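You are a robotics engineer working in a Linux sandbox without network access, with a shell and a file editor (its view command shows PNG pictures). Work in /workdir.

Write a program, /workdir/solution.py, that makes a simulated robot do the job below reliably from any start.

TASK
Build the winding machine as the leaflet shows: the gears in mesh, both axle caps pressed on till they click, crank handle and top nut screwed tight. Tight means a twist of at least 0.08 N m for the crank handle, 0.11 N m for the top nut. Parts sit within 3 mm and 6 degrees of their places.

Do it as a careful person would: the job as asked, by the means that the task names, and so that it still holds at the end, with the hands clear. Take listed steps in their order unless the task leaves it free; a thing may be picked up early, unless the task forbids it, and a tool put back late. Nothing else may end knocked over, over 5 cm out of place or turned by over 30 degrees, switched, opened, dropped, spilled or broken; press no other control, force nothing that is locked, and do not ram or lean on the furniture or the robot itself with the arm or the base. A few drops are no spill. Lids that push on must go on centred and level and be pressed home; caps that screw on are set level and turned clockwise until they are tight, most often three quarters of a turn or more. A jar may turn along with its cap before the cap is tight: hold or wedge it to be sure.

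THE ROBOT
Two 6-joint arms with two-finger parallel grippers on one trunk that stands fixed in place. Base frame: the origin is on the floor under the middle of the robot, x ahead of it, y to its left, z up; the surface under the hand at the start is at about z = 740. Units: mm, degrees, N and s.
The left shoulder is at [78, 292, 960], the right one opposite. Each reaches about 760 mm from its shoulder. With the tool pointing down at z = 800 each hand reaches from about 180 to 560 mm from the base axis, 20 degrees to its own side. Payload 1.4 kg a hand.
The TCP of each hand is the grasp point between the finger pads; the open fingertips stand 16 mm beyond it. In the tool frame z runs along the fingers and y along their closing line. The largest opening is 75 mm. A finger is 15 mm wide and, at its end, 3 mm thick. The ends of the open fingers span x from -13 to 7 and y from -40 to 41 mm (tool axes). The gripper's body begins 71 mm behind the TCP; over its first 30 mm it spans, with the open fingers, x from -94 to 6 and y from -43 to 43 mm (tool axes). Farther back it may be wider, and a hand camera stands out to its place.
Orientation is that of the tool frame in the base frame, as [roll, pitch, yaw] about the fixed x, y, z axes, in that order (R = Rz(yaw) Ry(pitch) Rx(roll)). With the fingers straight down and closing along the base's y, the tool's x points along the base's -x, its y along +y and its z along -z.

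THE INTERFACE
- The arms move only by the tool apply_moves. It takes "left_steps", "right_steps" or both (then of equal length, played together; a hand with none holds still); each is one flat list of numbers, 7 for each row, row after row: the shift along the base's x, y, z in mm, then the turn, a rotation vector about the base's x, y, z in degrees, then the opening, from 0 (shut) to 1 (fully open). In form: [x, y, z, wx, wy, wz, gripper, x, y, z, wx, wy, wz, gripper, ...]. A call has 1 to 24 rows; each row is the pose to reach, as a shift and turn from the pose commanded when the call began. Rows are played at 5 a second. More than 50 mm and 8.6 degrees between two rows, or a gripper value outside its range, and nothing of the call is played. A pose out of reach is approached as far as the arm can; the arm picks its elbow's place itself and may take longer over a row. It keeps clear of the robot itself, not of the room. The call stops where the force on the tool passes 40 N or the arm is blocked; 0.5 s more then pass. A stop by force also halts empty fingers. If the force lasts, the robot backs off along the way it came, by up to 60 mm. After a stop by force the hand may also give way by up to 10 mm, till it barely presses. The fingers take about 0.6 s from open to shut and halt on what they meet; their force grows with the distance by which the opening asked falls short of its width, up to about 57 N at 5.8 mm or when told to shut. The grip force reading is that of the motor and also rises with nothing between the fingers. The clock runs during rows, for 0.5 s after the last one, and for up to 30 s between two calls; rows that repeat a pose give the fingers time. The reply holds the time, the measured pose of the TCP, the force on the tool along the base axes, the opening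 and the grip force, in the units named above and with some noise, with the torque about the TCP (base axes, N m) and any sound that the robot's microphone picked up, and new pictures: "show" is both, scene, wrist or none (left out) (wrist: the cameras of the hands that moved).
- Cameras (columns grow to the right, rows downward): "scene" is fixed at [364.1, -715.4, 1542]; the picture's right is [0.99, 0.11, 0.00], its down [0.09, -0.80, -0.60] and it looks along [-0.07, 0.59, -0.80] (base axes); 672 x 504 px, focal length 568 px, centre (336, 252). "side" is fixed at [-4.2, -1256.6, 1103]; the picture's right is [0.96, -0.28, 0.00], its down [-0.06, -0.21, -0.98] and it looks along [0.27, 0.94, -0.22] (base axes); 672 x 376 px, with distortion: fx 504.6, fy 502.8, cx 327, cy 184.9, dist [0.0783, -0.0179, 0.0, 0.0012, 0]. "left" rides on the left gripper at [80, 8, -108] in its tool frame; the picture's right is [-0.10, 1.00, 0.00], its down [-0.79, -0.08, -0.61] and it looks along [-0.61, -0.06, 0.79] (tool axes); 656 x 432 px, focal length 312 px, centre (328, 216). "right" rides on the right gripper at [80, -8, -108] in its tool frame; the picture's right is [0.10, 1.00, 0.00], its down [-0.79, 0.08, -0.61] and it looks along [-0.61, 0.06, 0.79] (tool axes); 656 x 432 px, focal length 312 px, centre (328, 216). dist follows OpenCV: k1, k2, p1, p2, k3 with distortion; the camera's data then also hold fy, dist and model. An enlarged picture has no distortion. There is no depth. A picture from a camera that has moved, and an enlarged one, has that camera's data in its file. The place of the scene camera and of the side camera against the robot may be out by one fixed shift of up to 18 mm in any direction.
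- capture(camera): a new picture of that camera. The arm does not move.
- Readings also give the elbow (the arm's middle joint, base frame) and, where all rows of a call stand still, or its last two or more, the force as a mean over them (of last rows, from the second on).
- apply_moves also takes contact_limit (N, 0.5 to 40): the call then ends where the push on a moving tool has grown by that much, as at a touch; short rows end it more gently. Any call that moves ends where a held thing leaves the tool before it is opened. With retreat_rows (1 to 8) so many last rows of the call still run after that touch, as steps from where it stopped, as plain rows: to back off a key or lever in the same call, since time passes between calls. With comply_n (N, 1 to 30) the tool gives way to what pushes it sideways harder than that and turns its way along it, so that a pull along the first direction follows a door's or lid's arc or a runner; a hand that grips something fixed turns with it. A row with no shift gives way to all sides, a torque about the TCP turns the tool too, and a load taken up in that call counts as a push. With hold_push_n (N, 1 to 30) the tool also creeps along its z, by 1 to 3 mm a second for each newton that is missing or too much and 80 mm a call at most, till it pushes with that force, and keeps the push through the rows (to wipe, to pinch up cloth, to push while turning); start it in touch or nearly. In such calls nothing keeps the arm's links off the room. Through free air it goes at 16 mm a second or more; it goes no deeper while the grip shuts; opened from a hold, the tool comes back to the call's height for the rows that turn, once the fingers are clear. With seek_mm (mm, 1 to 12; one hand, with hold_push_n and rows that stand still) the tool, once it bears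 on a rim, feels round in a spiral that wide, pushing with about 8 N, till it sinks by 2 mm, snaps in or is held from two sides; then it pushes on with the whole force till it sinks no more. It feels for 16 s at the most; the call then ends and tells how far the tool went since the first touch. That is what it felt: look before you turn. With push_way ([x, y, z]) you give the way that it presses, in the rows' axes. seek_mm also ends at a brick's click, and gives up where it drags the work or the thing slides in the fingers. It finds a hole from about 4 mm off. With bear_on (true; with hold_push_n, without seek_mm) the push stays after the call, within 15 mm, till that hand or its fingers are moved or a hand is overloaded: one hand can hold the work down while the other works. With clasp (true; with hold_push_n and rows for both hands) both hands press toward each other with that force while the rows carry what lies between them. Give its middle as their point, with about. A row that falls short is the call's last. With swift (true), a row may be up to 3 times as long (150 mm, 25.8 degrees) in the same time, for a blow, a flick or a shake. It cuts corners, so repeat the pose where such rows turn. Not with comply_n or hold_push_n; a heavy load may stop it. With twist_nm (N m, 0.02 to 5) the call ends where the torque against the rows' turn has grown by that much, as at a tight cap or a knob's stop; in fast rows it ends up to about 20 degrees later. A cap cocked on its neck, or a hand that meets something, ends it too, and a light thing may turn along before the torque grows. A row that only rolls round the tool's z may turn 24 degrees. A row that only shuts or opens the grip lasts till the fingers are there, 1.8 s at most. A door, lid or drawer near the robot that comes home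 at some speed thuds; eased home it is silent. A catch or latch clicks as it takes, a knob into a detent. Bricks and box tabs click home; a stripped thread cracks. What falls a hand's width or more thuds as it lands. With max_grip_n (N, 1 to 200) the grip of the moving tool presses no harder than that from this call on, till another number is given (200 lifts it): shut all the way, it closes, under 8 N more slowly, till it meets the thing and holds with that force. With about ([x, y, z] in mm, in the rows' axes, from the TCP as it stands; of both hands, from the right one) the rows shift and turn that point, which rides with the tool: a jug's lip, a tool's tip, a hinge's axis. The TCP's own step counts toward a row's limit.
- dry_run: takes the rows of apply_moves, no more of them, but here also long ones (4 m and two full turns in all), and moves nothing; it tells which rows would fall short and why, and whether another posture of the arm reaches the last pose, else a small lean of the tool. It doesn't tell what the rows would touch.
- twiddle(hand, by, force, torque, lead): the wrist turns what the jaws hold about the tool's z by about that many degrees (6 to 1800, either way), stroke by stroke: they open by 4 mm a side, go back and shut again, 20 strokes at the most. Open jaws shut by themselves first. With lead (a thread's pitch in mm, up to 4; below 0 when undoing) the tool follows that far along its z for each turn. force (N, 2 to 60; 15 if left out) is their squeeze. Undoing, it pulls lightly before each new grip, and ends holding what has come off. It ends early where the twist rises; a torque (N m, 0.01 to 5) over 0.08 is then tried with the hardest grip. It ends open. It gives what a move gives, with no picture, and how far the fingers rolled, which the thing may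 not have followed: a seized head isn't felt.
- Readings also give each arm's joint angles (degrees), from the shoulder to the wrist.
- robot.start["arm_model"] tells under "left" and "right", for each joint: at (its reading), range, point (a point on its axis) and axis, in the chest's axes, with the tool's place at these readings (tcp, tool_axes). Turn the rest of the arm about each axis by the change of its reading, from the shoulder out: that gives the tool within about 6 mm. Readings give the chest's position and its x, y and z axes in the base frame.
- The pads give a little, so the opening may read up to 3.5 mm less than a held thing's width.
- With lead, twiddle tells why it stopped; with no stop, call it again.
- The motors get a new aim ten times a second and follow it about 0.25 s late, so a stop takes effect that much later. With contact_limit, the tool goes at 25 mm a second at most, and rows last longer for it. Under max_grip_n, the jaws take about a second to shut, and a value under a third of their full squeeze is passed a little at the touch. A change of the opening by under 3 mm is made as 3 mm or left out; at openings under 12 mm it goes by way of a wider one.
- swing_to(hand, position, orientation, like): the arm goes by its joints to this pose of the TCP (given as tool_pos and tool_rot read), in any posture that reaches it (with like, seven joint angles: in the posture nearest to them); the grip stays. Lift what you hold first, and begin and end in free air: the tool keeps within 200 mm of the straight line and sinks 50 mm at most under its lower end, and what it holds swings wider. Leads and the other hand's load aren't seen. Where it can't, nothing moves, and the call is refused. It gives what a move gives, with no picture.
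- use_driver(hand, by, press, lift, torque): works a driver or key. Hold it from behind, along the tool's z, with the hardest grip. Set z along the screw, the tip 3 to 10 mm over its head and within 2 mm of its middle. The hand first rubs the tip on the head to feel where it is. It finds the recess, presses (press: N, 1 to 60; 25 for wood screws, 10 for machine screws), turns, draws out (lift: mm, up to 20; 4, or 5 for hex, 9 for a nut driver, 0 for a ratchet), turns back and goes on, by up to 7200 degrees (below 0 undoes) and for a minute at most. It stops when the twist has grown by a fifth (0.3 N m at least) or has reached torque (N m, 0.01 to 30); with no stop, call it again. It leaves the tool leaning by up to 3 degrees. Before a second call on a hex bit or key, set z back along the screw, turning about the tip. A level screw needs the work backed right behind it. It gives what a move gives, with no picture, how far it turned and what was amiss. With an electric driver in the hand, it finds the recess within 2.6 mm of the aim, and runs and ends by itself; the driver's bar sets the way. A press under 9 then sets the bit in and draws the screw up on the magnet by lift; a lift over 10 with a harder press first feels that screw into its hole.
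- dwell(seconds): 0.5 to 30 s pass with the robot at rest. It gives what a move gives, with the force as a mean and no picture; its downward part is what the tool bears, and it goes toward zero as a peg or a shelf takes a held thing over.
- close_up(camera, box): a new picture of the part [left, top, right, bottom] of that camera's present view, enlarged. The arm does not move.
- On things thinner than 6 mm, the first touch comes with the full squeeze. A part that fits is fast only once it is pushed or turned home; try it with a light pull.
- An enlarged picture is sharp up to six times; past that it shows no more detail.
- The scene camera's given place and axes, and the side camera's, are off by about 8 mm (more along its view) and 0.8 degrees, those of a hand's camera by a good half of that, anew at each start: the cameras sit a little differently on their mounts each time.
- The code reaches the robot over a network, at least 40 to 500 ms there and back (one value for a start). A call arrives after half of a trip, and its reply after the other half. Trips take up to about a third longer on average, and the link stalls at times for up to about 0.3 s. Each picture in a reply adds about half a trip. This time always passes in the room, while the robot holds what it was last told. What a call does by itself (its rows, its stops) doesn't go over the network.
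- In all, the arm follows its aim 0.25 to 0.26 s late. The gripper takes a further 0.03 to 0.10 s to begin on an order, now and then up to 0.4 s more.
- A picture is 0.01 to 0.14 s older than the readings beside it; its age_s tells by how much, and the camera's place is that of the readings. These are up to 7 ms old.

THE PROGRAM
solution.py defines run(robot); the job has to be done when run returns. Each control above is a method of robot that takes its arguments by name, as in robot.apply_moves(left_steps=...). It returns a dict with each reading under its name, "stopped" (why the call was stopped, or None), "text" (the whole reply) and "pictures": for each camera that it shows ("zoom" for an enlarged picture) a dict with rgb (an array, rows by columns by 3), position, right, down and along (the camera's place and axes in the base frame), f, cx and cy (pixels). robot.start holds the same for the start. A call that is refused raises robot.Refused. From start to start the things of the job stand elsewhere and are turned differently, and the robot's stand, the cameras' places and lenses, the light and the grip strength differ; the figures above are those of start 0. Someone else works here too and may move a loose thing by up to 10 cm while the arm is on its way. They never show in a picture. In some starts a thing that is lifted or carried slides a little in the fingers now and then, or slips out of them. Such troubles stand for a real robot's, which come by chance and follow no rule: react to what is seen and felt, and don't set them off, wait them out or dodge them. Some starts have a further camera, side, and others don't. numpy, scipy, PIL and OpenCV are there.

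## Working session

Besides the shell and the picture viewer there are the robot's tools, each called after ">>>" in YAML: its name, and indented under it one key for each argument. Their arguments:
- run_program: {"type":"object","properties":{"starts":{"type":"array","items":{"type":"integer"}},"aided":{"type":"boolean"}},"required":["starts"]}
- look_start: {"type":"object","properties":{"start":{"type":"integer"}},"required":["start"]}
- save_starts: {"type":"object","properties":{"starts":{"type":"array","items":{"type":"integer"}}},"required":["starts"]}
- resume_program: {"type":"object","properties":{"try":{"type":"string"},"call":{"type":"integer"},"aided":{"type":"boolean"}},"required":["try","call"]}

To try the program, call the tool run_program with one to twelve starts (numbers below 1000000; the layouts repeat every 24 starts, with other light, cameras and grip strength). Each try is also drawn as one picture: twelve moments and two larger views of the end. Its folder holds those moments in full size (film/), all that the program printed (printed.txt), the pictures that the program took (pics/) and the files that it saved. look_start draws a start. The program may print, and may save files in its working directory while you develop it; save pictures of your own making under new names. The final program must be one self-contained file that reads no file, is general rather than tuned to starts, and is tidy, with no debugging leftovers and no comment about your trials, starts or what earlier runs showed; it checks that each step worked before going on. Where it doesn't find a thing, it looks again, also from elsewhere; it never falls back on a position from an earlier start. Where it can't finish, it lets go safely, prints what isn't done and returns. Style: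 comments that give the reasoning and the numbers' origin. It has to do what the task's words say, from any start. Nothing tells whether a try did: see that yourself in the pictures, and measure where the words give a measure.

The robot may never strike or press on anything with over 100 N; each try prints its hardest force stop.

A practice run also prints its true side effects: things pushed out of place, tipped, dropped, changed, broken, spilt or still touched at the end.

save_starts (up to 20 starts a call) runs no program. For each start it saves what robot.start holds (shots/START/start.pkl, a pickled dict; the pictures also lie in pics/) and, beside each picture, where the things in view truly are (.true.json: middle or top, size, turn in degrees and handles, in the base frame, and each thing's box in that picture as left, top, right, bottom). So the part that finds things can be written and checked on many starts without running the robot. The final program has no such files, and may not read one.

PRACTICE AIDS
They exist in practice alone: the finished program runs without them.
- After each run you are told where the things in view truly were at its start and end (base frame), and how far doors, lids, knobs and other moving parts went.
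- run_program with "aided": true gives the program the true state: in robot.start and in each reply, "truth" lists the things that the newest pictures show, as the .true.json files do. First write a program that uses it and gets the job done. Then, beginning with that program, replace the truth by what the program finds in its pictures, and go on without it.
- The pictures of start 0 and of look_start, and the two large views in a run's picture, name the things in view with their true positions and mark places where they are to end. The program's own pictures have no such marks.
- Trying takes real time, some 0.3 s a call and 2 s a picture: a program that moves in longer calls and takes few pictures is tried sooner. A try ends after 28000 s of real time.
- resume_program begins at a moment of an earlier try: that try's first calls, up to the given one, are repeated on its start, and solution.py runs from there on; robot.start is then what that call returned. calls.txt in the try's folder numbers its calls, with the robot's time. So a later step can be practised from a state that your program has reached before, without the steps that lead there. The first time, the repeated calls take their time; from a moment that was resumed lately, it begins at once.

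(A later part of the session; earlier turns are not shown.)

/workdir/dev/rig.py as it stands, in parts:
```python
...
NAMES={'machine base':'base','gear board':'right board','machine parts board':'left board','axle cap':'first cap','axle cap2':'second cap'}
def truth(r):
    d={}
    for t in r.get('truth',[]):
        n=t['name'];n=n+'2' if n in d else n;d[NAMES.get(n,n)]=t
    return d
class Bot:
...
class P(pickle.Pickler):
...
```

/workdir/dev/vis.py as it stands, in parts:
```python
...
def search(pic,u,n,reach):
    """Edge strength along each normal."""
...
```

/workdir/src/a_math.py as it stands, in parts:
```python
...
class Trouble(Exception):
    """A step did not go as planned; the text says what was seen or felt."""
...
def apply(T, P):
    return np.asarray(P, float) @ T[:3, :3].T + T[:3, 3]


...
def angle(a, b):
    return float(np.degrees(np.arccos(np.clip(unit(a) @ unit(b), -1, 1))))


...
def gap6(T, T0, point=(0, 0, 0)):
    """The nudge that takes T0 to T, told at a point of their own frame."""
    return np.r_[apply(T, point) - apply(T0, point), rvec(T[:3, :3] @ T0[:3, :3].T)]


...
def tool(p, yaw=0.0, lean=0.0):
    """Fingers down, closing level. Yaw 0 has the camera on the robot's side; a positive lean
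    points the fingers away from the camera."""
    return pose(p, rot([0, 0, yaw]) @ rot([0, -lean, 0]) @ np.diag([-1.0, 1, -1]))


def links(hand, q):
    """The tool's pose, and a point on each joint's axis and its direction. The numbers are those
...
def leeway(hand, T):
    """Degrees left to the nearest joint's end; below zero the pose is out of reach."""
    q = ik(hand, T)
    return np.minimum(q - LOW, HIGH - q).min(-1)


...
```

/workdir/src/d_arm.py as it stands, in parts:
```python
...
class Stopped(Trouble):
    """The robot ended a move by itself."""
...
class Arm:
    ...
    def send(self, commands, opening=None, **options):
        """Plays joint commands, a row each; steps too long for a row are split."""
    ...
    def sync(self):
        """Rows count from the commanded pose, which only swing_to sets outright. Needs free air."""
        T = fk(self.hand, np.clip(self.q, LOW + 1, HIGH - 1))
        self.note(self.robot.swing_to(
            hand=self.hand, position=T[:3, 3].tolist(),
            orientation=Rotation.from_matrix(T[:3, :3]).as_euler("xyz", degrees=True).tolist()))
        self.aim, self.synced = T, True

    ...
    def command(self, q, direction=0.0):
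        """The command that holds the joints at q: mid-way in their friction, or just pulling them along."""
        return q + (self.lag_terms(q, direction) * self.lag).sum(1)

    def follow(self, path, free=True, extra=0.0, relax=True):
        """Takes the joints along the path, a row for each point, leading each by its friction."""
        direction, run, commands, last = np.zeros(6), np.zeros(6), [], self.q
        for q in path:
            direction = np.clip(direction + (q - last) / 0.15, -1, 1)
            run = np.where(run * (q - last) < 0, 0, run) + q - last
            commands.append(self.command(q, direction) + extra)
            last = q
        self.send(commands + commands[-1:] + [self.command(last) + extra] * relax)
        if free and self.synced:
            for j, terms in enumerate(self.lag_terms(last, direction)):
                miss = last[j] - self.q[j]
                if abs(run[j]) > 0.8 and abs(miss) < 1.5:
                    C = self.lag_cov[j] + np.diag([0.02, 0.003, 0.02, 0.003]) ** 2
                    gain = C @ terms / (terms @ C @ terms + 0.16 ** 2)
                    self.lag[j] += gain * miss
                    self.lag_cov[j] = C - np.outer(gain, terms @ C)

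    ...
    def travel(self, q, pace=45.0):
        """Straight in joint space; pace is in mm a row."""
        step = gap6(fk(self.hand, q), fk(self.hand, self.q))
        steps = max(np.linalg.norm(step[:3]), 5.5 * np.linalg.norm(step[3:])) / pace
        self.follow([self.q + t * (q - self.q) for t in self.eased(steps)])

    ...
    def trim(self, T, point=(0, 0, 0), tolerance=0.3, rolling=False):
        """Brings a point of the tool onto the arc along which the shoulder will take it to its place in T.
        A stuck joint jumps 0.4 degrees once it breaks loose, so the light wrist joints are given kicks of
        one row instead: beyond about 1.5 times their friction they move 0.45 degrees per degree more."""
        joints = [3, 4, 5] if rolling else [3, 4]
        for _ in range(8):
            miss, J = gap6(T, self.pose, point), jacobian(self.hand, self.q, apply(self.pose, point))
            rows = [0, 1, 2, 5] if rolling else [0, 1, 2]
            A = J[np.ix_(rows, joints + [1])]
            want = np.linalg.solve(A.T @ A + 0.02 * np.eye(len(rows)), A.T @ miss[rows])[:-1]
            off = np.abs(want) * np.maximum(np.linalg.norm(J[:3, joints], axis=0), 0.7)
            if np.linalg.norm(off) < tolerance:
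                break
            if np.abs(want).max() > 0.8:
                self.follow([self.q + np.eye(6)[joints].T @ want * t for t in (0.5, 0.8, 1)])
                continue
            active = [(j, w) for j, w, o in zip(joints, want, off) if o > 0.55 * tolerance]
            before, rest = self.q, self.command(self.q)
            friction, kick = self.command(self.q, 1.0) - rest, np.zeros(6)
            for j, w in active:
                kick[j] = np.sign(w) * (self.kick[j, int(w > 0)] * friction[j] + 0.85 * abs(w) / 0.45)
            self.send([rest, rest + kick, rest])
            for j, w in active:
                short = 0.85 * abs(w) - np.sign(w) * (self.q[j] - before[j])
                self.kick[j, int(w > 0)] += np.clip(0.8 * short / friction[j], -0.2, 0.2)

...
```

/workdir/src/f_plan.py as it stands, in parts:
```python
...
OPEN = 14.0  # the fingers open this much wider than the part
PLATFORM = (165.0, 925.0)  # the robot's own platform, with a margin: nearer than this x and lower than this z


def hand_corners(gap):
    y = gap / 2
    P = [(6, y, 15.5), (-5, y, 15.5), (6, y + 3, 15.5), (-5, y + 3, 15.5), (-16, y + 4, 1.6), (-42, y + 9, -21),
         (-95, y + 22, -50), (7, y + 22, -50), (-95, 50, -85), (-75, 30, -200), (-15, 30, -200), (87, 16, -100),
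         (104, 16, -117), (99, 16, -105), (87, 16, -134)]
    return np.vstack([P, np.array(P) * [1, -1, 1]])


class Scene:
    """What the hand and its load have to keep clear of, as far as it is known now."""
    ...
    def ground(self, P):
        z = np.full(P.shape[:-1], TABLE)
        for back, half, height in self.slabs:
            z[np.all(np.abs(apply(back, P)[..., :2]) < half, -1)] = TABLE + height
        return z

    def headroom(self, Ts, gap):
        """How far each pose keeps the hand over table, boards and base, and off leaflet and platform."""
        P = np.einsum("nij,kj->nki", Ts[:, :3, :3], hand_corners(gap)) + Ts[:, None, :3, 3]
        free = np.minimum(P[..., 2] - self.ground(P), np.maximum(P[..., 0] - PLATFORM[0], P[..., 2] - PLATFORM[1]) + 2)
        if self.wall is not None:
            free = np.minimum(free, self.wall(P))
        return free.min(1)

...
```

```bash
cd /workdir; for d in $(ls -d runs/* | tail -3); do echo $d; grep -v "sc 0.[5-9]" $d/log.txt | awk '!/offset/ || $1!=p {print} {p=$1}' | cut -c1-130; done
```

```text
runs/019_start11
== checkpoint 22  t=38 real=31 cpu=7
 31 dip 2.5 -> 
 32 clasp right spindle gear 17.7 -> 
 35 take right spindle gear 17.7 -> 1.00
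 39 offset spindle gear -> [  1.21   1.28 138.92]
 42 offset spindle gear -> [  0.88   0.26 131.33]
 43 offset spindle gear -> [  1.15  -0.24 131.24]
 47 offset spindle gear -> [ -1.06  -0.38 120.55]
 48 offset spindle gear -> [ -1.3   -0.2  120.52]
 48 lower right 121.0 0.0 2.5 0.0 -> 120.52
 48 enter right 127.5 6.5 -> 
 51 offset spindle gear -> [ -0.69  -0.03 120.73]
 54 dip 5.7 -> 
 55 offset spindle gear -> [ -0.31   0.24 116.5 ]
 56 offset spindle gear -> [ -0.07   0.99 116.52]
 58 offset spindle gear -> [  1.15   1.71 117.65]
 66 offset spindle gear -> [  0.49   0.25 118.14]
 67 dip 3.1 -> 
 68 offset spindle gear -> [  0.47   0.62 116.35]
 69 offset spindle gear -> [  0.25   0.56 116.32]
 69 ease right 118.0 -> 
 72 offset spindle gear -> [ 0.62 -0.45  5.44]
 73 offset spindle gear -> [0.23 0.1  5.33]
 73 lower right 4.0 -> 5.33
 77 offset spindle gear -> [-0.08  0.05  0.07]
 77 leave right 85.0 -> 0.07
   TRUE spindle gear: in base [-45.54  -0.18] foot 3.0 top 71.0 yaw -160.0 tilt 0 base [377.0, -55.0] -161.0 0
== checkpoint 77  t=116 real=140 cpu=18
 88 dip 4.0 -> 
 89 clasp right idler gear 24.0 -> 
 92 take right idler gear 24.0 -> 1.00
 95 offset idler gear -> [ 0.23  0.62 42.24]
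 98 offset idler gear -> [ 0.26 -0.51 34.8 ]
 99 offset idler gear -> [-0.26 -0.54 34.7 ]
 109 offset idler gear -> [-0.22  0.22 25.18]
 110 offset idler gear -> [-0.46  0.   25.12]
 110 lower right 25.0 22.5 2.5 0.0 -> 25.12
 110 enter right 31.5 6.5 22.5 -> 
 118 offset idler gear -> [ 0.25 -0.57 25.54]
 119 dip 6.5 -> 
 120 offset idler gear -> [-0.15  0.75 20.71]
 121 offset idler gear -> [-0.07  0.68 20.76]
 123 offset idler gear -> [ 0.39  0.2  23.17]
 132 offset idler gear -> [ 0.   -0.4  23.94]
 133 dip 4.9 -> 
 134 offset idler gear -> [-0.47  0.83 20.41]
 135 offset idler gear -> [-0.08  0.7  20.17]
 135 ease right 22.0 -> 
 137 offset idler gear -> [-0.36  0.51 13.86]
 138 offset idler gear -> [-0.08  0.16 13.97]
 138 lower right 13.0 22.5 -> 13.97
phase [  1.48  -0.83 -14.21   0.51  -0.24  -0.28]
 149 offset idler gear -> [1.4  0.2  0.64]
 150 offset idler gear -> [0.29 0.31 0.21]
 150 lower right 0.0 22.5 -> 0.21
 154 offset idler gear -> [ 0.13  0.11 -0.03]
 154 leave right 40.0 -> -0.03
   TRUE idler gear: in base [-3.16  0.03] foot 3.0 top 25.0 yaw 87.0 tilt 0 base [377.0, -55.0] -161.0 0
== checkpoint 154  t=215 real=282 cpu=31
 166 dip 4.0 -> 
 167 clasp right large gear 28.0 -> 
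 170 take right large gear 28.0 -> 1.00
 174 offset large gear -> [ 0.33 -0.01 43.18]
 177 offset large gear -> [ 0.23  0.11 33.84]
 178 offset large gear -> [ 0.01  0.13 33.61]
 180 offset large gear -> [-0.23 -0.31 24.49]
 181 offset large gear -> [-0.19 -0.22 24.28]
 181 lower right 25.0 10.0 2.5 0.0 -> 24.28
 181 enter right 31.5 6.5 10.0 -> 
 187 offset large gear -> [ 0.23  1.11 24.04]
 189 dip 5.0 -> 
 190 offset large gear -> [-0.58 -0.49 18.73]
 191 offset large gear -> [ 0.11 -0.32 18.44]
 191 ease right 22.0 -> 
 193 offset large gear -> [ 0.26  0.02 13.15]
 194 offset large gear -> [-0.1   0.1  13.13]
 194 lower right 13.0 10.0 -> 13.13
phase [ -0.25  -0.66 -13.32   0.32  -0.03  -0.01]
 205 offset large gear -> [-0.59  0.28  0.07]
 206 offset large gear -> [-0.27  0.08 -0.24]
 206 lower right 0.0 10.0 -> -0.24
 210 offset large gear -> [ 0.04  0.1  -0.26]
 210 leave right 40.0 -> -0.26
   TRUE large gear: in base [75.27  0.52] foot 3.0 top 25.0 yaw 127.0 tilt 0 base [377.0, -55.0] -161.0 0
== checkpoint 210  t=292 real=389 cpu=44
Traceback (most recent call last):
  File "/workdir/dev/rig.py", line 86, in run
    try: f(robot)
         ~^^^^^^^
  File "solution.py", line 18, in run
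    arm,part,seat=w.put_cap('second cap',LARGE_X);mark(w)
                  ~~~~~~~~~^^^^^^^^^^^^^^^^^^^^^^
  File "/workdir/src/k_job.py", line 60, in put_cap
    arm, there = self.fetch(part, seat, (0, 15, 35), 35)
                 ~~~~~~~~~~^^^^^^^^^^^^^^^^^^^^^^^^^^^^^
  File "/workdir/src/k_job.py", line 24, in fetch
    raise Trouble(f"no grasp suits the {part.name}")
a_math.Trouble: no grasp suits the second cap
runs/019_start3
== checkpoint 22  t=42 real=34 cpu=7
 27 take right spindle gear 17.7 -> 0.00
 38 dip 3.1 -> 
 39 clasp right spindle gear 17.7 -> 
 42 take right spindle gear 17.7 -> 1.00
 46 offset spindle gear -> [ -1.51   0.98 133.13]
 49 offset spindle gear -> [ -1.13   0.08 130.42]
 50 offset spindle gear -> [ -1.14   0.17 130.66]
 54 offset spindle gear -> [  0.15   1.23 121.31]
 55 offset spindle gear -> [  0.04   1.35 121.13]
 55 lower right 121.0 0.0 2.5 0.0 -> 121.13
 55 enter right 127.5 6.5 -> 
 57 offset spindle gear -> [  0.04   0.78 121.09]
 59 dip 6.1 -> 
 60 offset spindle gear -> [ -0.02  -0.33 113.78]
 61 offset spindle gear -> [  0.05  -0.3  113.77]
 61 ease right 118.0 -> 
 64 offset spindle gear -> [-0.36  1.95  4.12]
 65 offset spindle gear -> [-0.01  0.22  3.34]
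 65 lower right 4.0 -> 3.34
 69 offset spindle gear -> [0.04 0.18 1.4 ]
 69 leave right 85.0 -> 1.40
   TRUE spindle gear: in base [-46.32   0.6 ] foot 3.0 top 71.0 yaw -110.0 tilt 0 base [396.0, -107.0] -13.0 0
== checkpoint 69  t=128 real=145 cpu=18
 81 dip 3.7 -> 
 82 clasp right idler gear 24.0 -> 
 85 take right idler gear 24.0 -> 1.00
 89 offset idler gear -> [-1.84 -1.33 44.89]
 92 offset idler gear -> [-0.67 -0.26 35.64]
 93 offset idler gear -> [-0.61 -0.59 35.65]
 96 offset idler gear -> [-0.25 -0.4  25.16]
 97 offset idler gear -> [-0.23 -0.17 25.24]
 97 lower right 25.0 22.5 2.5 0.0 -> 25.24
 97 enter right 31.5 6.5 22.5 -> 
 100 offset idler gear -> [-1.15  0.65 25.05]
 103 dip 6.1 -> 
 104 offset idler gear -> [ 0.65 -0.08 21.27]
 105 offset idler gear -> [ 0.4   0.19 21.67]
 107 offset idler gear -> [-0.67  0.39 22.93]
 109 offset idler gear -> [-0.51  0.29 23.05]
 112 dip 4.0 -> 
 113 offset idler gear -> [ 1.14 -0.59 15.74]
 114 offset idler gear -> [ 0.38 -0.33 15.44]
 114 ease right 22.0 -> 
 116 offset idler gear -> [-0.41  0.02 13.7 ]
 117 offset idler gear -> [-0.21 -0.21 14.29]
 117 lower right 13.0 22.5 -> 14.29
phase [ -0.83  -0.22 -14.15   0.18   0.08   0.01]
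 123 offset idler gear -> [-1.25  0.07  0.99]
 124 offset idler gear -> [ 0.03 -0.41  0.3 ]
 124 lower right 0.0 22.5 -> 0.30
 128 offset idler gear -> [-0.04 -0.27 -0.15]
 128 leave right 40.0 -> -0.15
   TRUE idler gear: in base [-4.12  0.07] foot 3.0 top 25.0 yaw -64.0 tilt 0 base [396.0, -107.0] -13.0 0
== checkpoint 128  t=220 real=269 cpu=30
 139 dip 4.8 -> 
 140 clasp right large gear 28.0 -> 
 143 take right large gear 28.0 -> 1.00
 147 offset large gear -> [-0.72  1.89 43.28]
 150 offset large gear -> [-0.59  0.11 35.22]
 151 offset large gear -> [-0.76  0.18 35.43]
 156 offset large gear -> [-0.36  1.32 25.5 ]
 157 offset large gear -> [-0.5   1.33 25.6 ]
 157 lower right 25.0 10.0 2.5 0.0 -> 25.60
 157 enter right 31.5 6.5 10.0 -> 
 158 offset large gear -> [-1.4  -0.23 25.79]
 160 dip 6.8 -> 
 161 offset large gear -> [-0.08  0.69 19.08]
 162 offset large gear -> [ 0.27  0.22 18.98]
 162 ease right 22.0 -> 
 164 offset large gear -> [-0.   -0.17 13.49]
 165 offset large gear -> [-0.19  0.1  13.47]
 165 lower right 13.0 10.0 -> 13.47
phase [ -0.36  -0.05 -13.54  -0.08  -0.48   0.09]
 171 offset large gear -> [-0.15  0.42  0.29]
 172 offset large gear -> [0.05 0.3  0.07]
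 172 lower right 0.0 10.0 -> 0.07
 176 offset large gear -> [ 0.02  0.15 -0.29]
 176 leave right 40.0 -> -0.29
   TRUE large gear: in base [74.95 -0.14] foot 3.0 top 25.0 yaw 23.0 tilt 0 base [396.0, -107.0] -13.0 0
== checkpoint 176  t=295 real=372 cpu=44
Traceback (most recent call last):
  File "/workdir/dev/rig.py", line 86, in run
    try: f(robot)
         ~^^^^^^^
  File "solution.py", line 18, in run
    arm,part,seat=w.put_cap('second cap',LARGE_X);mark(w)
                  ~~~~~~~~~^^^^^^^^^^^^^^^^^^^^^^
  File "/workdir/src/k_job.py", line 60, in put_cap
    arm, there = self.fetch(part, seat, (0, 15, 35), 35)
                 ~~~~~~~~~~^^^^^^^^^^^^^^^^^^^^^^^^^^^^^
  File "/workdir/src/k_job.py", line 24, in fetch
    raise Trouble(f"no grasp suits the {part.name}")
a_math.Trouble: no grasp suits the second cap
runs/019_start5
== checkpoint 22  t=46 real=37 cpu=7
 35 dip 5.7 -> 
 36 clasp left spindle gear 17.7 -> 
 39 take left spindle gear 17.7 -> 1.00
 43 offset spindle gear -> [ -0.47   0.95 138.29]
 46 offset spindle gear -> [  0.23   0.53 130.81]
 47 offset spindle gear -> [  0.36   0.58 130.84]
 50 offset spindle gear -> [  0.92  -0.88 121.62]
 51 offset spindle gear -> [  0.65  -1.15 121.45]
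 51 lower left 121.0 0.0 2.5 0.0 -> 121.45
 51 enter left 127.5 6.5 -> 
 55 offset spindle gear -> [  0.99  -0.45 121.44]
 57 dip 6.4 -> 
 58 offset spindle gear -> [ -0.34   0.13 114.1 ]
 59 offset spindle gear -> [ -0.4    0.1  113.84]
 59 ease left 118.0 -> 
 62 offset spindle gear -> [-1.59 -0.04  5.27]
 63 offset spindle gear -> [-0.55  0.21  4.53]
 63 lower left 4.0 -> 4.53
 67 offset spindle gear -> [ 0.01 -0.11 -0.34]
 67 leave left 85.0 -> -0.34
   TRUE spindle gear: in base [-46.39   0.35] foot 3.0 top 71.0 yaw 60.0 tilt 0 base [357.0, 108.0] -7.0 0
== checkpoint 67  t=133 real=145 cpu=16
 74 take right idler gear 24.0 -> 0.00
 103 dip 269.6 -> 
Traceback (most recent call last):
  File "/workdir/dev/rig.py", line 86, in run
    try: f(robot)
         ~^^^^^^^
  File "solution.py", line 16, in run
    w.put_gear('idler gear',IDLER_X,'spindle gear');rel(w,'idler gear');mark(w)
    ~~~~~~~~~~^^^^^^^^^^^^^^^^^^^^^^^^^^^^^^^^^^^^^
  File "/workdir/src/k_job.py", line 48, in put_gear
    arm, there = self.fetch(part, seat, (0, 20, 50), 55)
                 ~~~~~~~~~~^^^^^^^^^^^^^^^^^^^^^^^^^^^^^
  File "/workdir/src/k_job.py", line 26, in fetch
    if self.take(arm, part, G, width):
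       ~~~~~~~~~^^^^^^^^^^^^^^^^^^^^^
  File "/workdir/dev/rig.py", line 68, in g
    r=f(s,*a,**k);print(f' {s.robot.n} {n}',*[x.name if isinstance(x,Thing) else x.hand if isinstance(x,Arm) else f'{x:.1f}' for x
  File "/workdir/src/h_hands.py", line 96, in take
    self.clasp(arm, part, width)
    ~~~~~~~~~~^^^^^^^^^^^^^^^^^^
  File "/workdir/dev/rig.py", line 68, in g
    r=f(s,*a,**k);print(f' {s.robot.n} {n}',*[x.name if isinstance(x,Thing) else x.hand if isinstance(x,Arm) else f'{x:.1f}' for x
  File "/workdir/src/h_hands.py", line 107, in clasp
    raise Trouble(f"the fingers closed to {arm.gap:.0f} mm on the {part.name}")
a_math.Trouble: the fingers closed to 38 mm on the idler gear
```

```bash
cd /workdir; sed -n '/checkpoint 67/,/dip 269/p' runs/019_start5/log.txt | cut -c1-130;  python3 - <<'E'
import sys;sys.path.insert(0,'/workdir/dev')
from rig import *
L=pickle.load(open('runs/019_start5/log.pkl','rb'))
for l in L:
    if l['n']>67:
        T=l['cam']@l['tool'];print(l['n'],'lean',angle(T[:3,2],-UP),'tcp',T[:3,3],l['q'],l['W'][:3,3],l['W'][:3,2])
E
sed -n 68,104p runs/019_start5/calls.txt | tr '\n' ';'
```

```text
== checkpoint 67  t=133 real=145 cpu=16
   74 r ler gear f961 sc 0.71 0.71 d [-2.9  0.9 -3.8 -0.8 -6.4 -8.1] 0.9s
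 74 take right idler gear 24.0 -> 0.00
   79 r ler gear f1171 sc 0.77 0.77 d [ 0.1  1.8  0.6 -0.3  0.   0.2] 0.7s
   82 r ler gear f1277 sc 0.75 0.75 d [-0.8  0.6  0.3 -0.1 -0.2 -0. ] 0.7s
   84 r ler gear f1262 sc 0.77 0.77 d [-0.4  0.3  0.2 -0.1 -0.1 -0. ] 0.8s
 103 dip 269.6 -> 
74 lean 9.687402539925607 tcp [ 218.26 -273.75  808.62] [ 11.58  -7.96 153.47  32.65  79.86 -56.9 ] [ 223.18 -275.29  744.25] [-0.18  0.02  0.98]
79 lean 19.484406909337952 tcp [ 222.11 -272.45  822.76] [ 36.53  -0.07 150.15  35.33 107.78 -40.28] [ 223.03 -275.11  744.27] [-0.17  0.02  0.98]
82 lean 19.550119483266986 tcp [ 221.29 -273.23  822.87] [ 36.48  -0.09 150.15  35.54 107.78 -40.41] [ 223.03 -275.13  744.29] [-0.17  0.02  0.98]
84 lean 18.90602096382663 tcp [ 216.84 -275.3   818.65] [ 36.3   -0.22 151.31  34.61 107.1  -40.83] [ 223.03 -275.13  744.3 ] [-0.17  0.02  0.98]
68 138.3 s apply_moves;69 140.9 s apply_moves;70 142.3 s apply_moves;71 145.1 s apply_moves;72 149.5 s apply_moves;73 152.1 s apply_moves;74 152.6 s close_up;75 154.8 s apply_moves;76 157.6 s apply_moves;77 160.1 s apply_moves;78 162.2 s apply_moves;79 162.6 s close_up;80 164.8 s apply_moves;81 166.1 s apply_moves;82 166.6 s close_up;83 170.2 s apply_moves;84 170.6 s close_up;85 173.5 s apply_moves;86 175.4 s apply_moves;87 177.3 s apply_moves;88 179.2 s apply_moves;89 181.1 s apply_moves;90 182.4 s apply_moves;91 184.3 s apply_moves;92 186.2 s apply_moves;93 192.0 s apply_moves;94 197.8 s apply_moves;95 203.4 s apply_moves;96 209.1 s apply_moves;97 213.1 s apply_moves;98 214.3 s apply_moves;99 216.4 s apply_moves;100 217.8 s apply_moves;101 220.1 s apply_moves;102 225.2 s apply_moves;103 226.5 s apply_moves;104 227.9 s apply_moves;
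```

View /workdir/runs/019_start5/film.png

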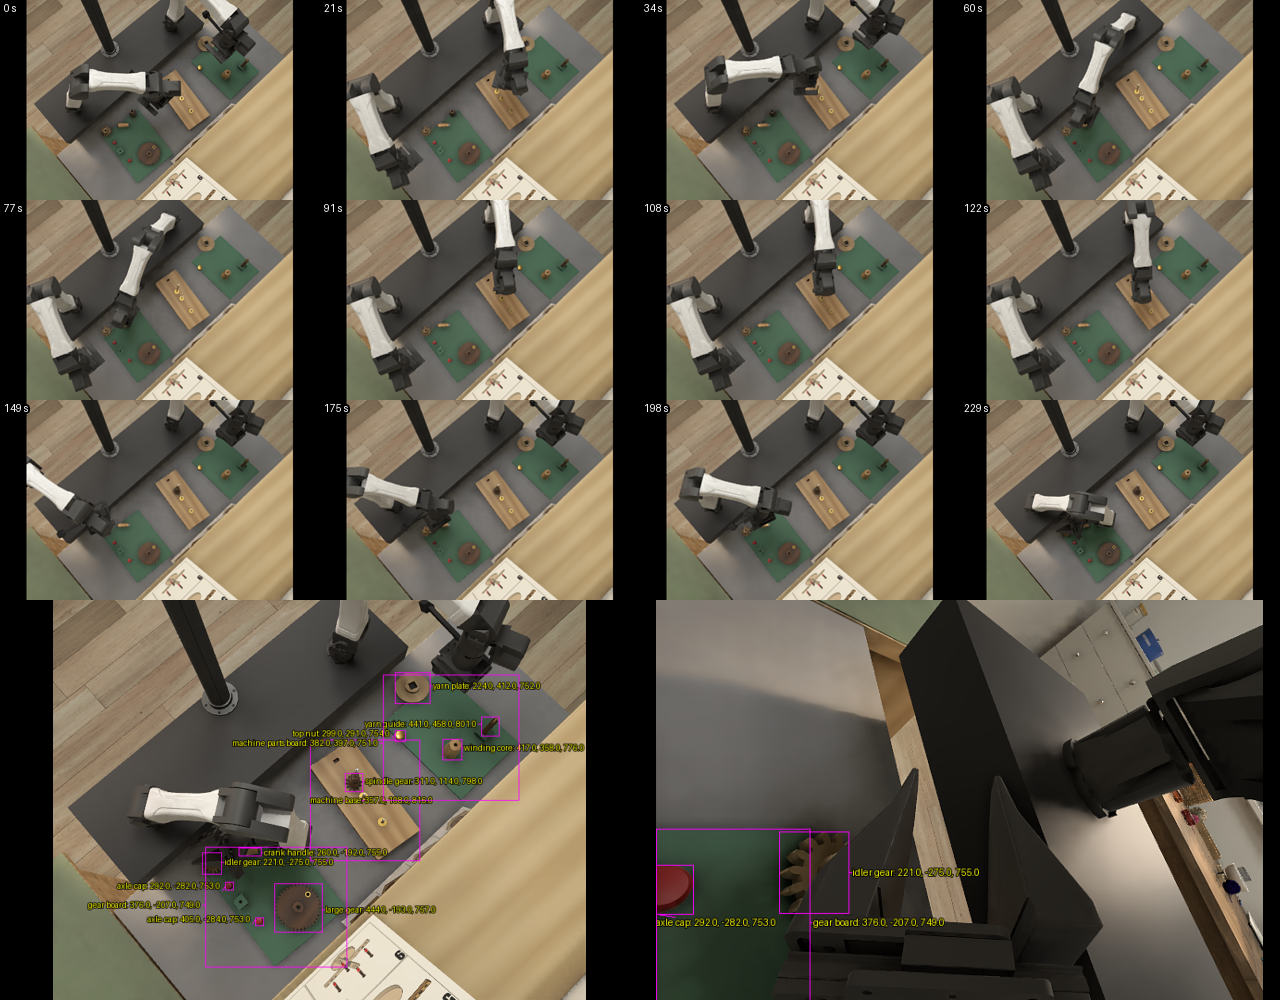

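```bash
cd /workdir; python3 - <<'E'
s=open('dev/rig.py').read()
s=s.replace("n=t['name'];n=n+'2' if n in d else n;d[NAMES.get(n,n)]=t","n=t['name'];n=n+'2' if NAMES.get(n,n) in d else n;d[NAMES.get(n,n)]=t")
open('dev/rig.py','w').write(s)
s=open('src/d_arm.py').read()
s=s.replace('''        if free and self.synced:
''','''        short = np.linalg.norm(gap6(fk(self.hand, last), fk(self.hand, self.q)) * [1, 1, 1, 3, 3, 3])
        if short > (14 if free else 25):
            self.send([self.command(self.q)])
            raise Stopped(f"the {self.hand} arm fell {short:.0f} mm short")
        if free and self.synced:
''').replace('''            if np.abs(want).max() > 0.8:
''','''            if np.abs(want).max() > 4:
                raise Trouble(f"the {self.hand} arm is far off its aim")
            if np.abs(want).max() > 0.8:
''')
open('src/d_arm.py','w').write(s)
E
cat > solution.py <<'E'
import sys;sys.path.insert(0,'/workdir/dev')
from rig import *
@guarded
def run(robot):
    w=Job(Bot(robot));L,a=w.arms['left'],w.arms['right']
    for x in (L,a): x.sync()
    L.travel(ik('left',tool([270,400,970])))
    a.travel(ik('right',tool([300,-280,1000])))
    out=[];rng=np.random.default_rng(0);shown=0
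    while len(out)<110:
        x,y=rng.uniform(170,290),rng.uniform(-520,0);yaw=rng.uniform(-150,150);lean=rng.uniform(-40,45)
        Ts=[tool([x,y,z],yaw,lean) for z in np.arange(960,745,-10)]
        if min(leeway('right',T) for T in Ts)<3: continue
        rows=[float(v) for T in Ts for v in (*gap6(T,a.aim),.6)]
        try: r=robot.dry_run(right_steps=rows)
        except robot.Refused as e: print('refused',e);continue
        out.append((x,y,yaw,lean,r['text']))
        if shown<2 and 'short' in r['text']: print(r.keys(),r['text']);shown+=1
    pickle.dump(out,open('dry.pkl','wb'))
E
```

```text
(no output)
```

>>> run_program:
  starts: [5]

```text
start 5: the program ran to its end; ended at 52 s after 114 calls; force stops 0; side effects: none; picture: runs/020_start5/film.png
truly, at the start (base frame, mm): machine base middle [357.0, 108.0, 816.0], turned -7.0 degrees; large gear middle [444.0, -193.0, 757.0], turned 100.0 degrees; idler gear middle [221.0, -275.0, 755.0], turned 142.0 degrees; spindle gear middle [244.0, -121.0, 780.0], turned 23.0 degrees; yarn plate middle [224.0, 412.0, 752.0], turned -17.0 degrees; winding core middle [417.0, 358.0, 776.0], turned 25.0 degrees; yarn guide middle [441.0, 458.0, 801.0], turned 1.0 degrees; axle cap middle [292.0, -282.0, 753.0], turned -166.0 degrees; axle cap middle [405.0, -284.0, 753.0], turned -74.0 degrees; crank handle middle [258.0, -192.0, 755.0], turned 138.0 degrees; top nut middle [299.0, 291.0, 754.0], turned 114.0 degrees; machine parts board middle [382.0, 397.0, 751.0], turned -89.0 degrees; gear board middle [376.0, -207.0, 749.0], turned -94.0 degrees; machine leaflet middle [636.0, 70.0, 873.0], turned -90.0 degrees
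truly, at the end (base frame, mm): machine base middle [357.0, 108.0, 816.0], turned -7.0 degrees; large gear middle [444.0, -193.0, 757.0], turned 100.0 degrees; idler gear middle [221.0, -275.0, 755.0], turned 142.0 degrees; spindle gear middle [244.0, -121.0, 780.0], turned 23.0 degrees; yarn plate middle [224.0, 412.0, 752.0], turned -17.0 degrees; winding core middle [417.0, 358.0, 776.0], turned 25.0 degrees; yarn guide middle [441.0, 458.0, 801.0], turned 1.0 degrees; axle cap middle [292.0, -282.0, 753.0], turned -166.0 degrees; axle cap middle [405.0, -284.0, 753.0], turned -74.0 degrees; crank handle middle [258.0, -192.0, 755.0], turned 138.0 degrees; top nut middle [299.0, 291.0, 754.0], turned 114.0 degrees; machine parts board middle [382.0, 397.0, 751.0], turned -89.0 degrees; gear board middle [376.0, -207.0, 749.0], turned -94.0 degrees
```

```bash
cd /workdir; d=$(ls -d runs/* | tail -1); head -c 2500 $d/log.txt
```

```text
dict_keys(['stopped', 'text', 'right hand would fall short', 'pictures']) right hand would fall short: row 10, 11, 12, 13, 14, 15, 16, 17, 18, 19, 20, 21, 22 (row 10: the arm would meet the robot's body; short by 6.0 mm and 0.0 degrees; no clear posture reaches the last pose from here; it does with the tool turned by [13.0, -2.0, 7.0] degrees about the base axes)
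dict_keys(['stopped', 'text', 'right hand would fall short', 'pictures']) right hand would fall short: row 18, 19, 20, 21, 22 (row 18: the arm would meet the robot's body; short by 4.0 mm and 0.0 degrees; no clear posture reaches the last pose from here; it does with the tool turned by [-8.0, 13.0, 0.0] degrees about the base axes)
```

```bash
cd /workdir; cat > t.py <<'E'
import sys,re;sys.path.insert(0,'/workdir/dev')
from rig import *
out=pickle.load(open('runs/020_start5/dry.pkl','rb'))
S=[]
for x,y,yaw,lean,t in out:
    m=re.search(r'\(row (\d+): ([^;]*); short by ([\d.]+)',t)
    if m:
        z=970-10*int(m[1]);T=tool([x,y,z],yaw,lean);P=apply(T,hand_corners(45));_,pts,_=links('right',ik('right',T))
        cam=apply(T,[80,-8,-108])
        print(f'{x:.0f} {y:.0f} {z} yaw {yaw:.0f} lean {lean:.0f} row {m[1]} {m[2][-12:]} {m[3]} cam',cam.round(),'wrist',pts[4].round(),'minx',P[P[:,0].argmin()].round())
    else:
        T=tool([x,y,750],yaw,lean);P=apply(T,hand_corners(45))
        if P[:,0].min()<170: print(f'   OK {x:.0f} {y:.0f} yaw {yaw:.0f} lean {lean:.0f} cam',apply(T,[80,-8,-108]).round(),'minx',P[P[:,0].argmin()].round())
E
python3 t.py
```

```text
246 -380 870 yaw -138 lean -39 row 10 robot's body 6.0 cam [ 237. -377. 1004.] wrist [ 144. -473.  973.] minx [  91. -481.  980.]
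268 -45 790 yaw 32 lean 22 row 18 robot's body 4.0 cam [ 175. -113.  860.] wrist [249. -57. 961.] minx [ 140. -106.  860.]
173 -455 870 yaw 51 lean 15 row 10 robot's body 6.0 cam [ 114. -542.  954.] wrist [ 173. -456. 1042.] minx [  79. -547.  956.]
   OK 186 -145 yaw 8 lean -14 cam [ 135. -160.  874.] minx [ 111. -139.  888.]
228 -57 840 yaw 130 lean -10 row 13 robot's body 4.0 cam [274. -99. 960.] wrist [182.  -3. 997.] minx [120.  -7. 908.]
   OK 239 -353 yaw 28 lean -11 cam [ 192. -387.  872.] minx [ 161. -376.  885.]
219 -417 830 yaw -123 lean 9 row 14 robot's body 9.0 cam [ 264. -331.  924.] wrist [ 210. -431. 1001.] minx [ 133. -457.  929.]
214 -465 810 yaw 39 lean 39 row 16 robot's body 6.0 cam [ 117. -553.  844.] wrist [ 159. -509.  967.] minx [  83. -549.  836.]
   OK 223 -24 yaw -0 lean -4 cam [150. -32. 863.] minx [127. -40. 874.]
244 -3 810 yaw 135 lean -1 row 16 robot's body 10.0 cam [305. -53. 919.] wrist [212.  31. 976.] minx [141.  31. 894.]
261 -261 920 yaw 9 lean 27 row 5 robot's body 4.0 cam [ 143. -288.  980.] wrist [ 226. -267. 1088.] minx [ 115. -268.  978.]
184 -141 870 yaw 128 lean 42 row 10 robot's body 6.0 cam [ 272. -240.  896.] wrist [ 233. -203. 1023.] minx [ 126. -140.  971.]
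172 -71 870 yaw 144 lean 41 row 10 robot's body 6.0 cam [ 283. -141.  898.] wrist [ 234. -116. 1024.] minx [115. -85. 970.]
188 -14 870 yaw 117 lean 30 row 10 robot's body 7.0 cam [ 251. -120.  924.] wrist [ 208.  -54. 1036.] minx [122.  17. 961.]
185 -370 870 yaw 26 lean 7 row 10 robot's body 5.0 cam [ 105. -418.  967.] wrist [ 206. -360. 1040.] minx [  72. -407.  973.]
268 -194 810 yaw 138 lean -9 row 16 robot's body 12.0 cam [ 320. -231.  929.] wrist [ 218. -148.  968.] minx [ 156. -159.  880.]
236 -211 850 yaw 104 lean -28 row 12 robot's body 7.0 cam [ 249. -229.  983.] wrist [207. -99. 977.] minx [ 157. -104.  881.]
276 -254 830 yaw -47 lean 45 row 14 robot's body 12.0 cam [ 179. -163.  851.] wrist [ 217. -192.  979.] minx [ 157. -152.  840.]
250 -22 770 yaw 128 lean 24 row 20 robot's body 5.0 cam [ 328. -109.  837.] wrist [266. -42. 940.] minx [174.   4. 854.]
256 -433 820 yaw -31 lean 37 row 15 robot's body 10.0 cam [ 141. -373.  857.] wrist [ 199. -399.  979.] minx [ 116. -367.  850.]
171 -118 870 yaw 143 lean 10 row 10 robot's body 6.0 cam [ 254. -170.  962.] wrist [ 159. -110. 1041.] minx [  76. -104.  936.]
   OK 208 -422 yaw 52 lean -23 cam [ 196. -451.  881.] minx [ 165. -451.  886.]
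239 -207 860 yaw 139 lean -34 row 11 robot's body 8.0 cam [ 249. -205.  994.] wrist [ 142. -122.  974.] minx [  89. -115.  984.]
   OK 280 -454 yaw -128 lean -34 cam [ 277. -444.  884.] minx [ 149. -573.  874.]
194 -100 840 yaw -3 lean 44 row 13 robot's body 5.0 cam [  61. -100.  862.] wrist [110. -95. 990.] minx [  37. -107.  852.]
192 -19 870 yaw 90 lean 1 row 10 robot's body 7.0 cam [ 200. -101.  977.] wrist [ 192.   22. 1037.] minx [142.  74. 956.]
268 -207 820 yaw 47 lean 38 row 15 robot's body 5.0 cam [ 184. -306.  857.] wrist [ 222. -255.  979.] minx [ 150. -307.  849.]
178 -86 870 yaw -35 lean -12 row 10 robot's body 7.0 cam [128. -60. 993.] wrist [ 242. -131. 1023.] minx [ 106.  -54. 1007.]
187 -154 870 yaw 96 lean 43 row 10 robot's body 6.0 cam [ 209. -285.  893.] wrist [ 196. -236. 1021.] minx [ 136. -149.  997.]
230 -128 820 yaw 124 lean 0 row 15 robot's body 11.0 cam [ 282. -191.  927.] wrist [207. -93. 987.] minx [136. -78. 906.]
227 -297 870 yaw -23 lean 10 row 10 robot's body 7.0 cam [ 134. -267.  963.] wrist [ 241. -303. 1041.] minx [ 108. -264.  968.]
185 -34 870 yaw 55 lean 30 row 10 robot's body 6.0 cam [ 121. -140.  923.] wrist [ 159.  -71. 1036.] minx [  87. -147.  919.]
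238 -91 800 yaw 10 lean 29 row 17 robot's body 11.0 cam [ 119. -119.  855.] wrist [196. -98. 967.] minx [ 90. -99. 852.]
238 -268 860 yaw 120 lean -33 row 11 robot's body 6.0 cam [ 249. -272.  994.] wrist [ 175. -158.  976.] minx [ 127. -134.  988.]
171 -149 870 yaw 65 lean 15 row 10 robot's body 6.0 cam [ 134. -248.  954.] wrist [ 171. -149. 1042.] minx [ 102. -261.  956.]
   OK 179 -511 yaw 24 lean -24 cam [ 155. -530.  881.] minx [ 128. -516.  886.]
198 -131 850 yaw 43 lean 22 row 12 robot's body 9.0 cam [ 120. -215.  921.] wrist [ 183. -145. 1021.] minx [  85. -215.  920.]
180 -337 880 yaw 6 lean -4 row 9 robot's body 4.0 cam [ 108. -352.  993.] wrist [ 234. -331. 1043.] minx [  83. -331. 1004.]
   OK 260 -475 yaw -22 lean -6 cam [ 194. -457.  866.] minx [ 170. -455.  878.]
191 -215 870 yaw 138 lean 21 row 10 robot's body 5.0 cam [ 280. -286.  942.] wrist [ 204. -227. 1041.] minx [ 108. -200.  951.]
239 -241 790 yaw 52 lean 25 row 18 robot's body 11.0 cam [ 172. -339.  855.] wrist [ 221. -264.  960.] minx [ 138. -344.  853.]
183 -195 870 yaw -26 lean 12 row 10 robot's body 6.0 cam [  89. -158.  959.] wrist [ 190. -198. 1042.] minx [  62. -154.  962.]
226 -371 810 yaw -81 lean 19 row 16 robot's body 6.0 cam [ 201. -262.  886.] wrist [ 224. -358.  982.] minx [ 178. -355.  855.]
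234 -83 750 yaw -4 lean 0 row 22 robot's body 4.0 cam [153. -85. 857.] wrist [276. -86. 917.] minx [128. -91. 866.]
251 -328 760 yaw 23 lean 8 row 21 robot's body 7.0 cam [ 168. -372.  856.] wrist [ 270. -320.  931.] minx [ 135. -359.  862.]
236 -420 780 yaw -130 lean 26 row 19 robot's body 8.0 cam [ 306. -324.  843.] wrist [ 257. -395.  949.] minx [ 161. -441.  866.]
   OK 213 -220 yaw 8 lean -10 cam [ 155. -237.  870.] minx [ 129. -216.  883.]
   OK 246 -169 yaw 17 lean -7 cam [ 186. -196.  867.] minx [ 157. -180.  879.]
   OK 235 -202 yaw 33 lean -7 cam [ 185. -244.  867.] minx [ 153. -236.  880.]
238 -7 810 yaw -22 lean 32 row 16 robot's body 6.0 cam [119.  31. 860.] wrist [192.  11. 975.] minx [ 93.  33. 855.]
180 -65 870 yaw 133 lean -18 row 10 robot's body 7.0 cam [215. -91. 997.] wrist [ 117.    3. 1015.] minx [ 64. -13. 922.]
206 -221 960 yaw -107 lean -39 row 1 robot's body 6.0 cam [ 196. -224. 1094.] wrist [ 165. -354. 1062.] minx [ 120. -328.  967.]
   OK 222 -124 yaw 34 lean -12 cam [ 181. -161.  873.] minx [ 150. -153.  887.]
274 -356 760 yaw 2 lean 11 row 21 robot's body 6.0 cam [ 176. -368.  852.] wrist [ 287. -355.  932.] minx [ 150. -345.  856.]
   OK 238 -52 yaw -16 lean -5 cam [169. -41. 865.] minx [145. -43. 876.]
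   OK 207 -400 yaw 45 lean -18 cam [ 182. -436.  877.] minx [ 150. -434.  893.]
   OK 185 -480 yaw 10 lean -26 cam [ 162. -493.  882.] minx [ 139. -472.  888.]
196 -335 870 yaw -83 lean -16 row 10 robot's body 8.0 cam [ 182. -289.  996.] wrist [ 206. -423. 1018.] minx [ 153. -347.  920.]
   OK 281 -303 yaw -34 lean 12 cam [ 194. -253.  839.] minx [ 168. -245.  843.]
255 -355 830 yaw 117 lean -17 row 14 robot's body 8.0 cam [ 282. -391.  957.] wrist [ 213. -273.  976.] minx [ 158. -274.  883.]
171 -145 890 yaw 53 lean 16 row 8 robot's body 7.0 cam [ 113. -235.  972.] wrist [ 169. -147. 1062.] minx [  79. -241.  974.]
   OK 171 -425 yaw -24 lean -8 cam [ 109. -406.  868.] minx [  85. -405.  880.]
184 -298 870 yaw 37 lean -8 row 10 robot's body 6.0 cam [ 138. -343.  988.] wrist [ 237. -258. 1029.] minx [ 105. -338. 1000.]
173 -424 870 yaw -77 lean 22 row 10 robot's body 6.0 cam [ 140. -313.  940.] wrist [ 168. -402. 1041.] minx [ 124. -409.  914.]
184 -391 930 yaw 92 lean -2 row 4 robot's body 5.0 cam [ 195. -468. 1040.] wrist [ 182. -343. 1095.] minx [ 131. -296. 1012.]
208 -324 900 yaw -2 lean 0 row 7 robot's body 4.0 cam [ 127. -330. 1008.] wrist [ 251. -325. 1066.] minx [ 103. -337. 1017.]
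   OK 179 -515 yaw -62 lean -6 cam [ 140. -458.  866.] minx [ 122. -442.  877.]
```

```bash
cd /workdir; python3 - <<'E'
s=open('src/f_plan.py').read()
s=s.replace('''PLATFORM = (165.0, 925.0)  # the robot's own platform, with a margin: nearer than this x and lower than this z
''','''# What dry_run refuses: the robot's platform reaches to this x and z, its shoulders this far from their axes.
PLATFORM, SHOULDER = (186.0, 858.0), 80.0
''').replace('''         (-95, y + 22, -50), (7, y + 22, -50), (-95, 50, -85), (-75, 30, -200), (-15, 30, -200), (87, 16, -100),
         (104, 16, -117), (99, 16, -105), (87, 16, -134)]''','''         (-68, y + 17, -39), (7, y + 9, -21), (-95, y + 22, -50), (7, y + 22, -50), (-95, 50, -85), (7, 50, -85),
         (-75, 30, -200), (-15, 30, -200), (45, 12, -113), (87, 16, -100), (104, 16, -117), (99, 16, -105), (87, 16, -134)]''')
s=s.replace('''        free = np.minimum(P[..., 2] - self.ground(P), np.maximum(P[..., 0] - PLATFORM[0], P[..., 2] - PLATFORM[1]) + 2)
''','''        x, y, z = P[..., 0], P[..., 1], P[..., 2]
        robot = np.minimum(np.maximum(x - PLATFORM[0], z - PLATFORM[1]), np.hypot(x - 60, np.abs(y) - 300) - SHOULDER)
        free = np.minimum(z - self.ground(P), robot - 2)
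''').replace("and off leaflet and platform.","and off the leaflet and the robot.")
open('src/f_plan.py','w').write(s)
E
cat > t.py <<'E'
import sys,re;sys.path.insert(0,'/workdir/dev')
from rig import *
out=pickle.load(open('runs/020_start5/dry.pkl','rb'))
sc=Scene([],None);D=[];odd=0
for x,y,yaw,lean,t in out:
    m=re.search(r'short: row (\d+)',t);act=int(m[1]) if m else 23
    if not m and 'short' in t and odd<2: print(t);odd+=1
    r=sc.headroom(np.array([tool([x,y,z],yaw,lean) for z in np.arange(960,745,-10)]),45);pred=1+np.argmax(np.r_[r,-1]<1.5)
    D.append(min(act,21)-min(pred,21))
    if D[-1]<0 or D[-1]>4: print(f'{x:.0f} {y:.0f} yaw {yaw:.0f} lean {lean:.0f}',act,pred,t[-150:])
print(np.unique(D,return_counts=True))
E
python3 t.py
```

```text
186 -145 yaw 8 lean -14 23 10 every row is in reach
224 -106 yaw -81 lean -36 23 16 every row is in reach
256 -433 yaw -31 lean 37 15 1 , 18, 19, 20, 21, 22 (row 15: the arm would meet the robot's body; short by 10.0 mm and 0.0 degrees; no clear posture reaches the last pose from here)
208 -422 yaw 52 lean -23 23 10 every row is in reach
280 -454 yaw -128 lean -34 23 10 every row is in reach
227 -297 yaw -23 lean 10 10 1 .0 mm and 0.0 degrees; no clear posture reaches the last pose from here; it does with the tool turned by [6.0, 14.0, 0.0] degrees about the base axes)
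171 -149 yaw 65 lean 15 10 1 7, 18, 19, 20, 21, 22 (row 10: the arm would meet the robot's body; short by 6.0 mm and 0.0 degrees; no clear posture reaches the last pose from here)
179 -511 yaw 24 lean -24 23 10 every row is in reach
198 -131 yaw 43 lean 22 12 1 7, 18, 19, 20, 21, 22 (row 12: the arm would meet the robot's body; short by 9.0 mm and 0.0 degrees; no clear posture reaches the last pose from here)
180 -337 yaw 6 lean -4 9 1 0 mm and 0.0 degrees; no clear posture reaches the last pose from here; it does with the tool turned by [-12.0, 9.0, 1.0] degrees about the base axes)
231 -96 yaw -85 lean -34 23 16 every row is in reach
207 -400 yaw 45 lean -18 23 10 every row is in reach
185 -480 yaw 10 lean -26 23 10 every row is in reach
171 -145 yaw 53 lean 16 8 1 17, 18, 19, 20, 21, 22 (row 8: the arm would meet the robot's body; short by 7.0 mm and 0.0 degrees; no clear posture reaches the last pose from here)
171 -425 yaw -24 lean -8 23 10 every row is in reach
184 -298 yaw 37 lean -8 10 1 0 mm and 0.0 degrees; no clear posture reaches the last pose from here; it does with the tool turned by [-30.0, 4.0, 3.0] degrees about the base axes)
173 -424 yaw -77 lean 22 10 1 7, 18, 19, 20, 21, 22 (row 10: the arm would meet the robot's body; short by 6.0 mm and 0.0 degrees; no clear posture reaches the last pose from here)
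233 -279 yaw -83 lean 24 23 16 every row is in reach
208 -324 yaw -2 lean 0 7 1  mm and 0.0 degrees; no clear posture reaches the last pose from here; it does with the tool turned by [-10.0, 11.0, 0.0] degrees about the base axes)
179 -515 yaw -62 lean -6 23 10 every row is in reach
(array([ 0,  1,  2,  3,  4,  5,  6,  7,  8,  9, 11, 14]), array([62, 15,  7,  4,  2,  3,  1,  1,  1,  4,  9,  1]))
```

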